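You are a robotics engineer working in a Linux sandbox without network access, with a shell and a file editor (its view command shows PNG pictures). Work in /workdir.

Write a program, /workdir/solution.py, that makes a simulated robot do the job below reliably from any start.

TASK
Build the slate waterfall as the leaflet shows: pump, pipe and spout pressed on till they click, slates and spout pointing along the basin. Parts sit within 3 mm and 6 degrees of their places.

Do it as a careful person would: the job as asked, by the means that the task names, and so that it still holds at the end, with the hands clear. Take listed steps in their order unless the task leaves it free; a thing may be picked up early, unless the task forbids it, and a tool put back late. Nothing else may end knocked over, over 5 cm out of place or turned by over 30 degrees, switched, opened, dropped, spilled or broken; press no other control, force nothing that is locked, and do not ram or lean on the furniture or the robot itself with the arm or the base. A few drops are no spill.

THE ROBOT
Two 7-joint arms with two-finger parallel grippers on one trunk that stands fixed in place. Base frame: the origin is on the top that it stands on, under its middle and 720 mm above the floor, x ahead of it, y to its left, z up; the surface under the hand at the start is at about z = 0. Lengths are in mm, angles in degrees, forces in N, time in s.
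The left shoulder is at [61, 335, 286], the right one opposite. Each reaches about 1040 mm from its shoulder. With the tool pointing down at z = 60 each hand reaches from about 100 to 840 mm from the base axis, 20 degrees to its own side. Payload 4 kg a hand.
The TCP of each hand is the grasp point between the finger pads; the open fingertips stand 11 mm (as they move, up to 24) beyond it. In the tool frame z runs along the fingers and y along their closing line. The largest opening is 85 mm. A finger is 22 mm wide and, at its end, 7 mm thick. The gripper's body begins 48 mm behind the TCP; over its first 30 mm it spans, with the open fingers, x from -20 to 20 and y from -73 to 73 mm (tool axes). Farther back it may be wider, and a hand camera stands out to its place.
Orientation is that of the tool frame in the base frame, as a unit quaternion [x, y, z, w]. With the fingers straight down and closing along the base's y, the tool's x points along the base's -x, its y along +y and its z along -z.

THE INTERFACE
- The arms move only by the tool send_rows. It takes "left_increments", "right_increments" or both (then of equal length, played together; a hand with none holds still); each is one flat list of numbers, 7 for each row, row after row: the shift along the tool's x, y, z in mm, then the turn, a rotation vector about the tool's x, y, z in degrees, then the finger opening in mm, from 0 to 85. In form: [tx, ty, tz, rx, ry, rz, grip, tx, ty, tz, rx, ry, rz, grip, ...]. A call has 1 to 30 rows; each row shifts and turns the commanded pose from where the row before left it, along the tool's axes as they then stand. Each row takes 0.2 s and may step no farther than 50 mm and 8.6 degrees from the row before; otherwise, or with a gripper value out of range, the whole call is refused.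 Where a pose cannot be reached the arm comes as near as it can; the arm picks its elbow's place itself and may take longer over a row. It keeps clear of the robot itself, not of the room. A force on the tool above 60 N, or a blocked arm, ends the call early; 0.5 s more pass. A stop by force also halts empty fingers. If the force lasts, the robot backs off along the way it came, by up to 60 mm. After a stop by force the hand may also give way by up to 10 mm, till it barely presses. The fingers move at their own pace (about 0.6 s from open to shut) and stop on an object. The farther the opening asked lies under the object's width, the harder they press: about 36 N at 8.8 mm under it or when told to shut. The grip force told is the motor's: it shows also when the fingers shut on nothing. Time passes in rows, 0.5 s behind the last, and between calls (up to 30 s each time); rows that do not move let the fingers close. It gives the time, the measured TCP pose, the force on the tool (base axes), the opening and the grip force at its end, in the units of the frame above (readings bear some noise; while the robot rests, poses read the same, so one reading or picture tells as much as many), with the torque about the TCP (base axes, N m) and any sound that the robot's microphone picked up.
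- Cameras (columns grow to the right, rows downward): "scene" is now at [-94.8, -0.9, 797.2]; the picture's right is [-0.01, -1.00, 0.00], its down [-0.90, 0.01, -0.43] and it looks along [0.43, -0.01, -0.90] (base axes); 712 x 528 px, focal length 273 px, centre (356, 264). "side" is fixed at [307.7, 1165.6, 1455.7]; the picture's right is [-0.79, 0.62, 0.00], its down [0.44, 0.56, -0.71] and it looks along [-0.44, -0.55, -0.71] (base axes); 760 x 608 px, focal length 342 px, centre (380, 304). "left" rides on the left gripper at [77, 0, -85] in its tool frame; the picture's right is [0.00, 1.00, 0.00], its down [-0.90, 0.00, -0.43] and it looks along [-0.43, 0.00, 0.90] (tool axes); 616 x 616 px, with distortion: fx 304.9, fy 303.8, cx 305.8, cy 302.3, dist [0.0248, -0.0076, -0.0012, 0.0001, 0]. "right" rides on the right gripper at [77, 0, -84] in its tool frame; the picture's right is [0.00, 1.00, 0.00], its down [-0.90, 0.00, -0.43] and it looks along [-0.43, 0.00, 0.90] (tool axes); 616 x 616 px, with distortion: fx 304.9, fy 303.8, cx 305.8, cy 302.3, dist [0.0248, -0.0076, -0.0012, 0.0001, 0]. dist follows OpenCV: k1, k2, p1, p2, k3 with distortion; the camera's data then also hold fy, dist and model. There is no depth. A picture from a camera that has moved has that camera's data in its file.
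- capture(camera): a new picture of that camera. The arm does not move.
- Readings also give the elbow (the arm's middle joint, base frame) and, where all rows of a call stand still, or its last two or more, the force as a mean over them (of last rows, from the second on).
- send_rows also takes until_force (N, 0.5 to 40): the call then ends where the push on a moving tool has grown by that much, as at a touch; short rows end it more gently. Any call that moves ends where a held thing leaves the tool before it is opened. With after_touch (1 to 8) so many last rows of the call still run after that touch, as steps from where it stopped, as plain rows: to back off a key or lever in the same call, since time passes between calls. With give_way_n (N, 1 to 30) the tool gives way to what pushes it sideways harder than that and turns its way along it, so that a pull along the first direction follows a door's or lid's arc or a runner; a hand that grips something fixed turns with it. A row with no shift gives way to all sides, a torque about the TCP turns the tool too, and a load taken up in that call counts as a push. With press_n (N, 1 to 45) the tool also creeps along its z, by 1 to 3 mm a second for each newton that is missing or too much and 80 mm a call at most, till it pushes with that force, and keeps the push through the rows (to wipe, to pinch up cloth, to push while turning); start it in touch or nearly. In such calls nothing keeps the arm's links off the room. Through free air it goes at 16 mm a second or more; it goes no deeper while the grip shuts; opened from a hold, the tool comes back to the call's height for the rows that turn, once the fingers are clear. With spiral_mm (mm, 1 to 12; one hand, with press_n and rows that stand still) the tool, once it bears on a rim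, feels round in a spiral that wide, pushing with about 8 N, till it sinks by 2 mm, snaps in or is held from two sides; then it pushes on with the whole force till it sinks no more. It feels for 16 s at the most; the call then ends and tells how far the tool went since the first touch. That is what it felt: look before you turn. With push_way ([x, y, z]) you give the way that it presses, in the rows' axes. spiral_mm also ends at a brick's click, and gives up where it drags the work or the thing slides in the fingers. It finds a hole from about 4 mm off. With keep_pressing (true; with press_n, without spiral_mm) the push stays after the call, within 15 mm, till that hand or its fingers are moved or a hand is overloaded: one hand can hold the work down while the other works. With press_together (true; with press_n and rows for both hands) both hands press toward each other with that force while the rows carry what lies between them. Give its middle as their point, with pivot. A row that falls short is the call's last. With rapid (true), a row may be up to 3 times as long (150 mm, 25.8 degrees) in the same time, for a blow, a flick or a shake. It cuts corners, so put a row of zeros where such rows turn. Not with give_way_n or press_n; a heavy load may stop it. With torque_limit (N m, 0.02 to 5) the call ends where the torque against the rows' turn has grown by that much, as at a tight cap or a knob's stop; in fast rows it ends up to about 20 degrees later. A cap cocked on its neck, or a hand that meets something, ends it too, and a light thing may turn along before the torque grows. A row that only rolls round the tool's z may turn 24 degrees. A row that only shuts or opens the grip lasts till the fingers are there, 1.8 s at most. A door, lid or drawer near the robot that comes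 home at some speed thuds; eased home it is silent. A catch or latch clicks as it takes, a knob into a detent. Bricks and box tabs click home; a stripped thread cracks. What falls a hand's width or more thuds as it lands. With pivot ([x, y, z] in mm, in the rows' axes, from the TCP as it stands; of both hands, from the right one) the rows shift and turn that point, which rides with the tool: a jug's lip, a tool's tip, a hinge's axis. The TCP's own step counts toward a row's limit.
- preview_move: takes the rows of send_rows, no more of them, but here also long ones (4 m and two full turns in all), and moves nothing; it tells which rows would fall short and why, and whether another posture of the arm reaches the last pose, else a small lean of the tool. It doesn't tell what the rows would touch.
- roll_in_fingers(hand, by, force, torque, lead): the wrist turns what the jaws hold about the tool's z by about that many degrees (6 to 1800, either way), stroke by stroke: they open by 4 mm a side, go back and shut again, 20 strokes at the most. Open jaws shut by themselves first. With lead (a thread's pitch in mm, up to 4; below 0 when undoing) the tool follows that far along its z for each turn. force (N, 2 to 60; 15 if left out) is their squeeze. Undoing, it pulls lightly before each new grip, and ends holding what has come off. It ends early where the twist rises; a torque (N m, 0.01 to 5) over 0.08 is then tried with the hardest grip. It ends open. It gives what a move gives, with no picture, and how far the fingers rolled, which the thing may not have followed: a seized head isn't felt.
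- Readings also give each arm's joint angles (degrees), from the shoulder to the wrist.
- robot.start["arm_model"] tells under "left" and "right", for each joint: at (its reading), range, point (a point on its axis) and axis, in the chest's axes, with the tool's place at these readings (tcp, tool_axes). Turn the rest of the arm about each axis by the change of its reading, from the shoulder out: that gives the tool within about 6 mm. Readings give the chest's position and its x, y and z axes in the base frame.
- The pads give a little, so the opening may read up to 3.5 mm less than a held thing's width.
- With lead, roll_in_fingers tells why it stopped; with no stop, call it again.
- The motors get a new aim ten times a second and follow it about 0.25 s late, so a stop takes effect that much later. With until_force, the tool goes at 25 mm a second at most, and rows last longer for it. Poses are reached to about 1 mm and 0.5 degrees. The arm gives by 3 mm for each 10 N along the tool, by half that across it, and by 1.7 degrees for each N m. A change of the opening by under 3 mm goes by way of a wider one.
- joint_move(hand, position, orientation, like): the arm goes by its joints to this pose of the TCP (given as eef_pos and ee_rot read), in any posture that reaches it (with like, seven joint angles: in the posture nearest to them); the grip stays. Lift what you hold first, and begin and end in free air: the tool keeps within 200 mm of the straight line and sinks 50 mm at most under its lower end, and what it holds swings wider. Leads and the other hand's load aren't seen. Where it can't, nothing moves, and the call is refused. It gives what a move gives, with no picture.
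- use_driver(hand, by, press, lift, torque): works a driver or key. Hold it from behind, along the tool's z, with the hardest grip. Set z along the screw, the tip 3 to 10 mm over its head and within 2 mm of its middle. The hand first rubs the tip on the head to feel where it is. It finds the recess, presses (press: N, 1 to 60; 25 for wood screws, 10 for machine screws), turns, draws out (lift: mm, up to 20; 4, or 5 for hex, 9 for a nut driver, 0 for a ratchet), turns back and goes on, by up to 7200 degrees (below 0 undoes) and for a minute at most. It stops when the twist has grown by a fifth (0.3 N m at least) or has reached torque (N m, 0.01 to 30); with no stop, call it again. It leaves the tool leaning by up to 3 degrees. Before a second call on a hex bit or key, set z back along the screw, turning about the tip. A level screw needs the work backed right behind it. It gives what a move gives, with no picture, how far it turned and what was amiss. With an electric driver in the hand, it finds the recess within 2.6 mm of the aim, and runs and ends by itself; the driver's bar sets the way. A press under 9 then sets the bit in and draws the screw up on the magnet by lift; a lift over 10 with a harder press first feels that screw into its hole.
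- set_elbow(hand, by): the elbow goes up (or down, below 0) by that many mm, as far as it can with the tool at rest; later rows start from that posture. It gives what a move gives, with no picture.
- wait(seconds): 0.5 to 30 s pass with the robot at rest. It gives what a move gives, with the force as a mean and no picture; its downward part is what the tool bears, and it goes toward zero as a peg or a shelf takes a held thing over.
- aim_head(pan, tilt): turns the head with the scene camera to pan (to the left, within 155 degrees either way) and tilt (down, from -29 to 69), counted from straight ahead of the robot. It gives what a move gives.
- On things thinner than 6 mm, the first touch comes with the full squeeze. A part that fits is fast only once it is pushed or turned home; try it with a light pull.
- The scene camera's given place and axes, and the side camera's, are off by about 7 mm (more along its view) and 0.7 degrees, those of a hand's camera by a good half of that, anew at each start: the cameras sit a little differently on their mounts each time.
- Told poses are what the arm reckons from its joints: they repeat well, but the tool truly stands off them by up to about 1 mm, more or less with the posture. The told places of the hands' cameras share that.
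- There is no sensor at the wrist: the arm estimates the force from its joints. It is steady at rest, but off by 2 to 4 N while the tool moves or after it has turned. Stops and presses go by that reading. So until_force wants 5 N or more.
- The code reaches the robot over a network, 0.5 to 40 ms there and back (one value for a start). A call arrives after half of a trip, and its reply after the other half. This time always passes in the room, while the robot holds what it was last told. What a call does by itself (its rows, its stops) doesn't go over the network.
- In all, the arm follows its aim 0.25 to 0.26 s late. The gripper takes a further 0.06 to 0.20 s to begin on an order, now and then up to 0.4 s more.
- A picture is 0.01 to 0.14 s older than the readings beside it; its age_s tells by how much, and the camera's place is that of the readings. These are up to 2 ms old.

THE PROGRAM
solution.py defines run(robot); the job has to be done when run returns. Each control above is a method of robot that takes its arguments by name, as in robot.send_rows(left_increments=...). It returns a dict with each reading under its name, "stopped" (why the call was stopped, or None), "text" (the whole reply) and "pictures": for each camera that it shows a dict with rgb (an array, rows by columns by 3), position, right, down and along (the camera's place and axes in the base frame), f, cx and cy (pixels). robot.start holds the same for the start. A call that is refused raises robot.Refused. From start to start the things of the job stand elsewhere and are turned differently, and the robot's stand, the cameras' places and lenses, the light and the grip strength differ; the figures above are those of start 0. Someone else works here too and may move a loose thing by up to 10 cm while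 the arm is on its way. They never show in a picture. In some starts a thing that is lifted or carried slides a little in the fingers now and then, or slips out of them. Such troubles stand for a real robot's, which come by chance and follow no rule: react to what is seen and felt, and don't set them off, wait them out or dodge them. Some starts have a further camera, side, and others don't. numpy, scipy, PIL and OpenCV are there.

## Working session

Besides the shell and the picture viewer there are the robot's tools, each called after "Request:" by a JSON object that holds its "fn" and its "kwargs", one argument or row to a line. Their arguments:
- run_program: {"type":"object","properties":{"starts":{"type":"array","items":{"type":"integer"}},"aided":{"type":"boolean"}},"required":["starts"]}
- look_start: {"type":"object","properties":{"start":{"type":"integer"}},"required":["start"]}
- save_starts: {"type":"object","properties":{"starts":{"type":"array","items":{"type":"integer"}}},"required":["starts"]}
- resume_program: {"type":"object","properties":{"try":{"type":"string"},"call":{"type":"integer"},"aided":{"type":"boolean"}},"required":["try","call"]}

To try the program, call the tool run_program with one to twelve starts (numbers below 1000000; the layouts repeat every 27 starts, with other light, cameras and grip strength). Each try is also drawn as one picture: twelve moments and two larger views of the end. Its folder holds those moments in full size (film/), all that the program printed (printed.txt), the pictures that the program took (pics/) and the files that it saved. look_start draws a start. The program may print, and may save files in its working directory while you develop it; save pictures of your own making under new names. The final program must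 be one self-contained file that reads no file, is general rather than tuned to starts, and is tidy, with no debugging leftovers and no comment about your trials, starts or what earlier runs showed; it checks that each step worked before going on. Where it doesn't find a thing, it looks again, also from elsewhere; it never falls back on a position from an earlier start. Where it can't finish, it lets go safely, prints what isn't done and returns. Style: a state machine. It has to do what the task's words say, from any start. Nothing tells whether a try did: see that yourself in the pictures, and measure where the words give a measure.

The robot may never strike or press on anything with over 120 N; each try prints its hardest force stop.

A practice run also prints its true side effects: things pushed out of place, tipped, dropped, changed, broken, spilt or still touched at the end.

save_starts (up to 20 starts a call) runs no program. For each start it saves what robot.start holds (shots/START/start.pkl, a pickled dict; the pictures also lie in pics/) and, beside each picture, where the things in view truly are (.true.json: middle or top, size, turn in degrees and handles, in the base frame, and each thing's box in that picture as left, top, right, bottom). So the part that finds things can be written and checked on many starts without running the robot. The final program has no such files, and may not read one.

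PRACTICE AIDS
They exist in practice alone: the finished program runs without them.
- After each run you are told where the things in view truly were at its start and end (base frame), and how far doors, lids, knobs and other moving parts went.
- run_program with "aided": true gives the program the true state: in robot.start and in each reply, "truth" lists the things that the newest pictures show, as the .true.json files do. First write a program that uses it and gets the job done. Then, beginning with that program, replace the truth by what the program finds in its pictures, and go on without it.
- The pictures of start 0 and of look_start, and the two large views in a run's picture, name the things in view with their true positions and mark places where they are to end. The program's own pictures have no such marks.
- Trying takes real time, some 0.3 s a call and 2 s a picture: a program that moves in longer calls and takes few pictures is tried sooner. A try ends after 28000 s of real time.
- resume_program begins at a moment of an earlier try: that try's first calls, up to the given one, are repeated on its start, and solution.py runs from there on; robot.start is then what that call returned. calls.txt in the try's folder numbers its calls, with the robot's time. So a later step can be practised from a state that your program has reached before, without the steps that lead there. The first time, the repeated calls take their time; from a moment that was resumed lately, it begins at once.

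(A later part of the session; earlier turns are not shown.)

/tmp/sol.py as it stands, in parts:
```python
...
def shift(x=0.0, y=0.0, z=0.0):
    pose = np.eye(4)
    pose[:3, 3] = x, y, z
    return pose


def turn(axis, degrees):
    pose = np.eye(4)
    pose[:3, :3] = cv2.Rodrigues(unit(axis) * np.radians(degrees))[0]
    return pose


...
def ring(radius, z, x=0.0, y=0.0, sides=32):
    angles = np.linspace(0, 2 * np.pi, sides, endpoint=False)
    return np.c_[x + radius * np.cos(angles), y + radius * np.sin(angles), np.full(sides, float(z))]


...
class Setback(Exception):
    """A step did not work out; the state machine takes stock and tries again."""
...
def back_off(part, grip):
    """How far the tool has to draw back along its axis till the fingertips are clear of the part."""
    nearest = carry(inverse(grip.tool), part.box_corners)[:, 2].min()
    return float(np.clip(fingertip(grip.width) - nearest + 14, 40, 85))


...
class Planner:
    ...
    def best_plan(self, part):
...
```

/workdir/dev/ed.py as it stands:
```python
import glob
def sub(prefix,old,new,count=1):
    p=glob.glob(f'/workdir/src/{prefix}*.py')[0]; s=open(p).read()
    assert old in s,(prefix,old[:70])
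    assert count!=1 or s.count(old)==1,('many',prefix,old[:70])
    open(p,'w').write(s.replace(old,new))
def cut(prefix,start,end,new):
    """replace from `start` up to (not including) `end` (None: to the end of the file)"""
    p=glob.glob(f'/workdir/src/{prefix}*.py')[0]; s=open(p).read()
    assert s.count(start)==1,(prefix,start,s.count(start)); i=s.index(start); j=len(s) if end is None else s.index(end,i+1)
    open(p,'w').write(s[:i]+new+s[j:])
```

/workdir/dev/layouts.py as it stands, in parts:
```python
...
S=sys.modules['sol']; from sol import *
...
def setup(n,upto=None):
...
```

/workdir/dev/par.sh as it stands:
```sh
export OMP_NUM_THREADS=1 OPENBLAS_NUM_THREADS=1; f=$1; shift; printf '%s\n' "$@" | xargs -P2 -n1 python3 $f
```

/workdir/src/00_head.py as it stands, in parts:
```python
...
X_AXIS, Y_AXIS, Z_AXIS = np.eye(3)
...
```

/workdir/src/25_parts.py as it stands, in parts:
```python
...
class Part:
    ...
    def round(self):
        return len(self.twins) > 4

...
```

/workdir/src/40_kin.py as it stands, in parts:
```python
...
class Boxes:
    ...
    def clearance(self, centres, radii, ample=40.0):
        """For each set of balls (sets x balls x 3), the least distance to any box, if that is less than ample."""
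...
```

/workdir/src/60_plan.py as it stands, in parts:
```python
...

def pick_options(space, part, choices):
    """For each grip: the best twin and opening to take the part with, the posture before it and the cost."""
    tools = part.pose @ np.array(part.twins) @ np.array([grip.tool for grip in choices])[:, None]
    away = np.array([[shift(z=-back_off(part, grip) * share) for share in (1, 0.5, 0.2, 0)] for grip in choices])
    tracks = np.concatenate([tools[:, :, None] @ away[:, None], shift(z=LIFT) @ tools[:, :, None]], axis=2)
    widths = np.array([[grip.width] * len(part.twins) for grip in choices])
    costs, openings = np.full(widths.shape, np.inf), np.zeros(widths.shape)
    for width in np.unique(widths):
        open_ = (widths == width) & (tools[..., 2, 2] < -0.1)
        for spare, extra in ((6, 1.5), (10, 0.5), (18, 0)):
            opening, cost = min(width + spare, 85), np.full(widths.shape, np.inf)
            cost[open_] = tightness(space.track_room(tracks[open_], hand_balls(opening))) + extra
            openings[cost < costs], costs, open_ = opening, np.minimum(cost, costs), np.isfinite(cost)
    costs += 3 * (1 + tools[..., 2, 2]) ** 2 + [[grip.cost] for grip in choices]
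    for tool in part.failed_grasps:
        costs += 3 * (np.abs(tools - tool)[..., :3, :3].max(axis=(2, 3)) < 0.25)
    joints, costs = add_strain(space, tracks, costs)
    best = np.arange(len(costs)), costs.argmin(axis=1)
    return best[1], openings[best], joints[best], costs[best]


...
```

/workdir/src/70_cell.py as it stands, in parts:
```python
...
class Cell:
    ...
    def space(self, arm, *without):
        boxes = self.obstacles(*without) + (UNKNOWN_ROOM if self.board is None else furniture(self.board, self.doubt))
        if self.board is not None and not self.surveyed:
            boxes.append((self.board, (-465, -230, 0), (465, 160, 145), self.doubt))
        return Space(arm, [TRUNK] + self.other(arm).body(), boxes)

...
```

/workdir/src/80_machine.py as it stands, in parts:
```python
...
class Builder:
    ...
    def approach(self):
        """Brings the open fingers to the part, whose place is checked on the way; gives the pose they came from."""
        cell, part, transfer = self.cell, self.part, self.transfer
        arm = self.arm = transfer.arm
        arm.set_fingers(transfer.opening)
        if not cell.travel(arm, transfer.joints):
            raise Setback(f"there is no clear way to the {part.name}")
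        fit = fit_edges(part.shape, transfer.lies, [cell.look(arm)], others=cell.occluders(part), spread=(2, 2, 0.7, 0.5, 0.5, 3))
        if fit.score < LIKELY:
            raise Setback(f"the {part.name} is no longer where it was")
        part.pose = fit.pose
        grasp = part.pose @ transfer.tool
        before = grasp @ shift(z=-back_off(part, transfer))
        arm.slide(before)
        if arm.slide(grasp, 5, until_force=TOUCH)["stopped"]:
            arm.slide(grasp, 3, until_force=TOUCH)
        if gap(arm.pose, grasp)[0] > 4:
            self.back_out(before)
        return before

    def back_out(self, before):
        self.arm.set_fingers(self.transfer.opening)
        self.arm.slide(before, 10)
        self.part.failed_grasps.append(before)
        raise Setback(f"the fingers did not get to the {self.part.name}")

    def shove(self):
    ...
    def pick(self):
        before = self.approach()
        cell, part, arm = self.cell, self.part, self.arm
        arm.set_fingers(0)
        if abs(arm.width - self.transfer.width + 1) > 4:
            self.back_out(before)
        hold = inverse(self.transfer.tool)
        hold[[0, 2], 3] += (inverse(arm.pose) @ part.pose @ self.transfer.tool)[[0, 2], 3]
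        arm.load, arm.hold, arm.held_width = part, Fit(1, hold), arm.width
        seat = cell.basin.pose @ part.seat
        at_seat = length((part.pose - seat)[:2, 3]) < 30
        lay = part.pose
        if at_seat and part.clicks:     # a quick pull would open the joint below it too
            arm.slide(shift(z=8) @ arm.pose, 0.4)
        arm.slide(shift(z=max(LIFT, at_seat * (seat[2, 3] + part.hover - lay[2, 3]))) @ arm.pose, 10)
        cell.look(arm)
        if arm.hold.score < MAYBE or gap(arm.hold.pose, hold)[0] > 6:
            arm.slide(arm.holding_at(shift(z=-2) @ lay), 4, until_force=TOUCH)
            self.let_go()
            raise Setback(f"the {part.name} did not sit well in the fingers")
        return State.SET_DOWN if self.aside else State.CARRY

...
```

View /tmp/a.png

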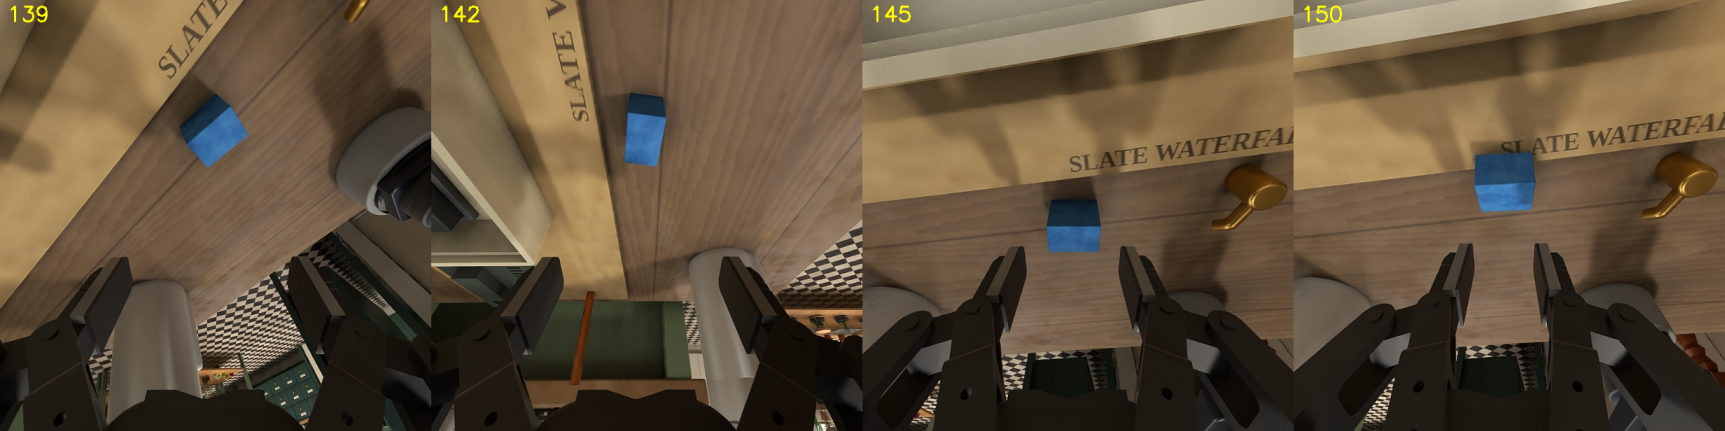

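```bash
cd /workdir/dev; sed -n 62,94p ../src/40_kin.py; cp -r ../src ../dev/src_v1; python3 - <<'E'
from ed import *
sub('60','''def pick_options(space, part, choices):''','''def out_of_sight(space, point, tools):
    """For each of the tool's poses: whether something stands between the hand's camera and the point."""
    eyes = (tools @ space.arm.camera)[:, :3, 3]
    return space.surroundings.clearance(np.linspace(eyes, point, 30, axis=1), 1) < 0


def pick_options(space, part, choices):''')
sub('60','''    for tool in part.failed_grasps:
''','''    costs[np.isfinite(costs)] += 8 * out_of_sight(space, part.middle, tracks[np.isfinite(costs), 0])
    for tool in part.failed_grasps:
''')
sub('80','''            raise Setback(f"the {part.name} is no longer where it was")''','''            self.give_up_grasp(f"the {part.name} does not show where it was")''')
sub('80','''        self.part.failed_grasps.append(before)
        raise Setback(f"the fingers did not get to the {self.part.name}")
''','''        self.give_up_grasp(f"the fingers did not get to the {self.part.name}")

    def give_up_grasp(self, reason):
        """Ends this attempt, so that the next one comes at the part from another side."""
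        self.part.failed_grasps.append(self.transfer.lies @ self.transfer.tool)
        raise Setback(reason)
''')
sub('80','''            raise Setback(f"the {part.name} did not sit well in the fingers")''','''            self.give_up_grasp(f"the {part.name} did not sit well in the fingers")''')
E
cat common.py | head -30; cat w1.py
```

```text
        seeds[:, 0] = np.degrees(np.arctan2(wrist[:, 1], wrist[:, 0])) * np.sign(self.axes[0, 2])
        tools, _, axes = self.forward(seeds)
        rest = Rotation.from_matrix(targets[:, :3, :3] @ tools[:, :3, :3].transpose(0, 2, 1)).as_quat()
        seeds[:, 6] = wrap(2 * np.degrees(np.arctan2(np.sum(rest[:, :3] * axes[:, 6], axis=1), rest[:, 3])))
        return self.solve(targets, np.clip(seeds, self.low, self.high), elbow_turn)


class Boxes:
    """Obstacles, each a pose with its lowest and highest corner, and perhaps a padding all round."""

    def __init__(self, boxes):
        self.into = np.float32([inverse(pose @ shift(*(np.add(low, high) / 2))) for pose, low, high, *_ in boxes])
        self.half = np.float32([np.subtract(high, low) / 2 for _, low, high, *_ in boxes])
        self.padding = np.float32([sum(box[3:]) for box in boxes])

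    def distances(self, points, which):
        into = self.into[which]
        x, y, z = (np.abs(into[:, :3, :3] @ points.T + into[:, :3, 3:]) - self.half[which, :, None]).swapaxes(0, 1)
        outside = np.sqrt(np.maximum(x, 0) ** 2 + np.maximum(y, 0) ** 2 + np.maximum(z, 0) ** 2)
        return outside + np.minimum(np.maximum(np.maximum(x, y), z), 0) - self.padding[which, None]

    def clearance(self, centres, radii, ample=40.0):
        """For each set of balls (sets x balls x 3), the least distance to any box, if that is less than ample."""
        sets = centres.reshape(-1, *centres.shape[-2:]).astype(np.float32)
        middles = (sets.min(axis=1) + sets.max(axis=1)) / 2
        bounds = (length(sets - middles[:, None]) + radii).max(axis=1)
        near = self.distances(middles, slice(None)) < bounds + ample
        least = np.full(len(sets), float(ample))
        for box in np.flatnonzero(near.any(axis=1)):
            distances = self.distances(sets[near[box]].reshape(-1, 3), [box]).reshape(-1, sets.shape[1])
            least[near[box]] = np.minimum(least[near[box]], (distances - radii).min(axis=1))
        return least.reshape(centres.shape[:-2])

import sys,glob,json,pickle,types,os,time
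import numpy as np, cv2
def load_src(upto='99'):
    m=types.ModuleType('sol'); sys.modules['sol']=m
    for f in sorted(glob.glob('/workdir/src/*.py')):
        if os.path.basename(f)[:2]<=upto: exec(compile(open(f).read(),f,'exec'),m.__dict__)
    return m
def picture(path):
    p=json.load(open(path[:-4]+'.json')); p['rgb']=cv2.imread(path)[...,::-1].copy(); return p
def save(path,rgb): cv2.imwrite(path,np.ascontiguousarray(rgb[...,::-1]))
def tile(ims,cols):
    h=max(i.shape[0] for i in ims); w=max(i.shape[1] for i in ims)
    W=np.zeros((h*((len(ims)+cols-1)//cols),w*cols,3),np.uint8)
    for k,i in enumerate(ims): W[k//cols*h:k//cols*h+i.shape[0],k%cols*w:k%cols*w+i.shape[1]]=i
    return W
def ortho(S,v,T,x0,x1,y0,y1,s=4,gamma=1.0,step=10):
    xs,ys=np.meshgrid(np.arange(x0,x1,1/s),np.arange(y1,y0,-1/s))
    px=v.project(S.carry(T,np.stack([xs,ys,0*xs],-1))).astype(np.float32)
    im=cv2.remap(v.rgb,px[...,0],px[...,1],cv2.INTER_CUBIC)
    im=(255*(im/255)**gamma).astype(np.uint8)
    for x in range(int(np.ceil(x0/step))*step,int(x1),step):
        for y in range(int(np.ceil(y0/step))*step,int(y1),step):
            cv2.circle(im,(int((x-x0)*s),int((y1-y)*s)),1,(255,0,0) if x and y else (0,255,255),-1)
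        cv2.putText(im,str(x),(int((x-x0)*s)-8,10),0,0.33,(255,0,255),1)
    for y in range(int(np.ceil(y0/step))*step,int(y1),step): cv2.putText(im,str(y),(0,int((y1-y)*s)+3),0,0.33,(255,0,255),1)
    return im
def overlay(S,v,items,zoom=3,size=130,others=(),centre=None,gamma=0.7):
    sh,pose=items[0]
    c=v.project(S.carry(pose,sh.middle)) if centre is None else np.array(centre,float)
    A=np.array([[zoom,0,size*zoom/2-zoom*c[0]],[0,zoom,size*zoom/2-zoom*c[1]]])
from mc import *
for n in map(int,sys.argv[1:]):
    B,cell=setup(n,7); p=cell.kit[7]; t=time.time()
    print(n,chain(B,cell,p) if p.pose is not None else None,end='; ',flush=True)
```

```bash
cd /workdir/dev; python3 - <<'E'
from ed import *
cut('60','def out_of_sight(','def pick_options','''def out_of_sight(space, part, tools):
    """For each of the tool's poses: whether other things hide most of the part from the hand's camera."""
    eyes, spots = (tools @ space.arm.camera)[:, None, :3, 3], part.middle + ring(part.shape.radius / 3, 0, sides=8)
    return (space.surroundings.clearance(np.linspace(eyes, spots, 30, axis=2), 1) < 0).mean(axis=1) > 0.5


''')
sub('60','out_of_sight(space, part.middle, tracks','out_of_sight(space, part, tracks')
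E
cat > w2.py <<'E'
from mc import *
old=S.out_of_sight
def both(B,cell,p):
    out=[]
    for f in (lambda s,p,t:np.zeros(len(t),bool),old):
        S.out_of_sight=f; t=time.time(); pl=B.planner.best_plan(p)
        if pl is None: out.append('FAIL'); continue
        T=pl.transfer; tool=T.lies@T.tool
        hid=old(cell.space(T.arm,pl.part),pl.part,(tool@shift(z=-back_off(pl.part,T)))[None])[0]
        out.append(f"{pl.state.name[0]}{len(pl.places)} {T.arm.name[0]} c{pl.cost:.1f} w{T.width:.0f} z{tool[:3,2].round(1)} hid{int(hid)}")
    return out
if __name__=='__main__':
  for n in map(int,sys.argv[1:]):
    for k in range(10):
        B,cell=setup(n,k); p=cell.kit[k]
        if p.pose is None: continue
        a,b=both(B,cell,p)
        if a!=b or 'hid1' in a or a=='FAIL': print(n,p.name,a,'|',b,flush=True)
E
python3 - <<'E'
import sys; sys.argv=['x']
from w2 import *
B,cell=setup(25,1); p=cell.kit[1]
for t in (-15,-25,-35,15,25,35):
    p.pose=shift(195,105,18)@turn(Y_AXIS,t)@turn(Z_AXIS,177); print(t,both(B,cell,p))
for t in (-65,65):
    p.pose=shift(195,105,18)@turn(Y_AXIS,t)@turn(Z_AXIS,177); print(t,both(B,cell,p))
E
time bash par.sh w2.py $(seq 0 26)
```

```text
-15 ['P0 r c1.8 w36 z[ 0.1  0.  -1. ] hid0', 'P0 r c1.8 w36 z[ 0.1  0.  -1. ] hid0']
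-25 ['P0 r c2.3 w36 z[ 0.1  0.  -1. ] hid0', 'P0 r c2.3 w36 z[ 0.1  0.  -1. ] hid0']
-35 ['P0 r c4.2 w36 z[ 0.1  0.  -1. ] hid0', 'P0 r c4.2 w36 z[ 0.1  0.  -1. ] hid0']
15 ['P0 l c1.3 w36 z[-0.3  0.  -1. ] hid0', 'P0 l c1.3 w36 z[-0.3  0.  -1. ] hid0']
25 ['P0 r c1.6 w36 z[-0.3 -0.  -1. ] hid0', 'P0 r c1.6 w36 z[-0.3 -0.  -1. ] hid0']
35 ['P0 r c2.5 w36 z[-0.6  0.  -0.8] hid1', 'P0 r c2.6 w36 z[-0.4 -0.  -0.9] hid0']
-65 ['P1 r c6.7 w36 z[ 0.1  0.  -1. ] hid0', 'P1 r c6.7 w36 z[ 0.1  0.  -1. ] hid0']
65 ['P1 l c4.3 w36 z[-0.6 -0.  -0.8] hid1', 'P1 r c4.7 w36 z[-0.6 -0.  -0.8] hid0']
Still running in the background as job /tmp/bash_jobs.1000/adda9a837a83 (pid 15016).
```

```bash
tail -n +9 /tmp/bash_jobs.1000/adda9a837a83/stdout; tail -5 /tmp/bash_jobs.1000/adda9a837a83/stderr; cd /workdir; cat src/*.py > solution.py; python3 -m pyflakes solution.py; awk 'length>130' solution.py | wc -l; md5sum solution.py
```

```text
real	14m38.326s
user	28m13.118s
sys	0m3.201s
0
af09a10de47ab8c1c82fcf5bb884fb0b  solution.py
python3.13: No module named pyflakes
```

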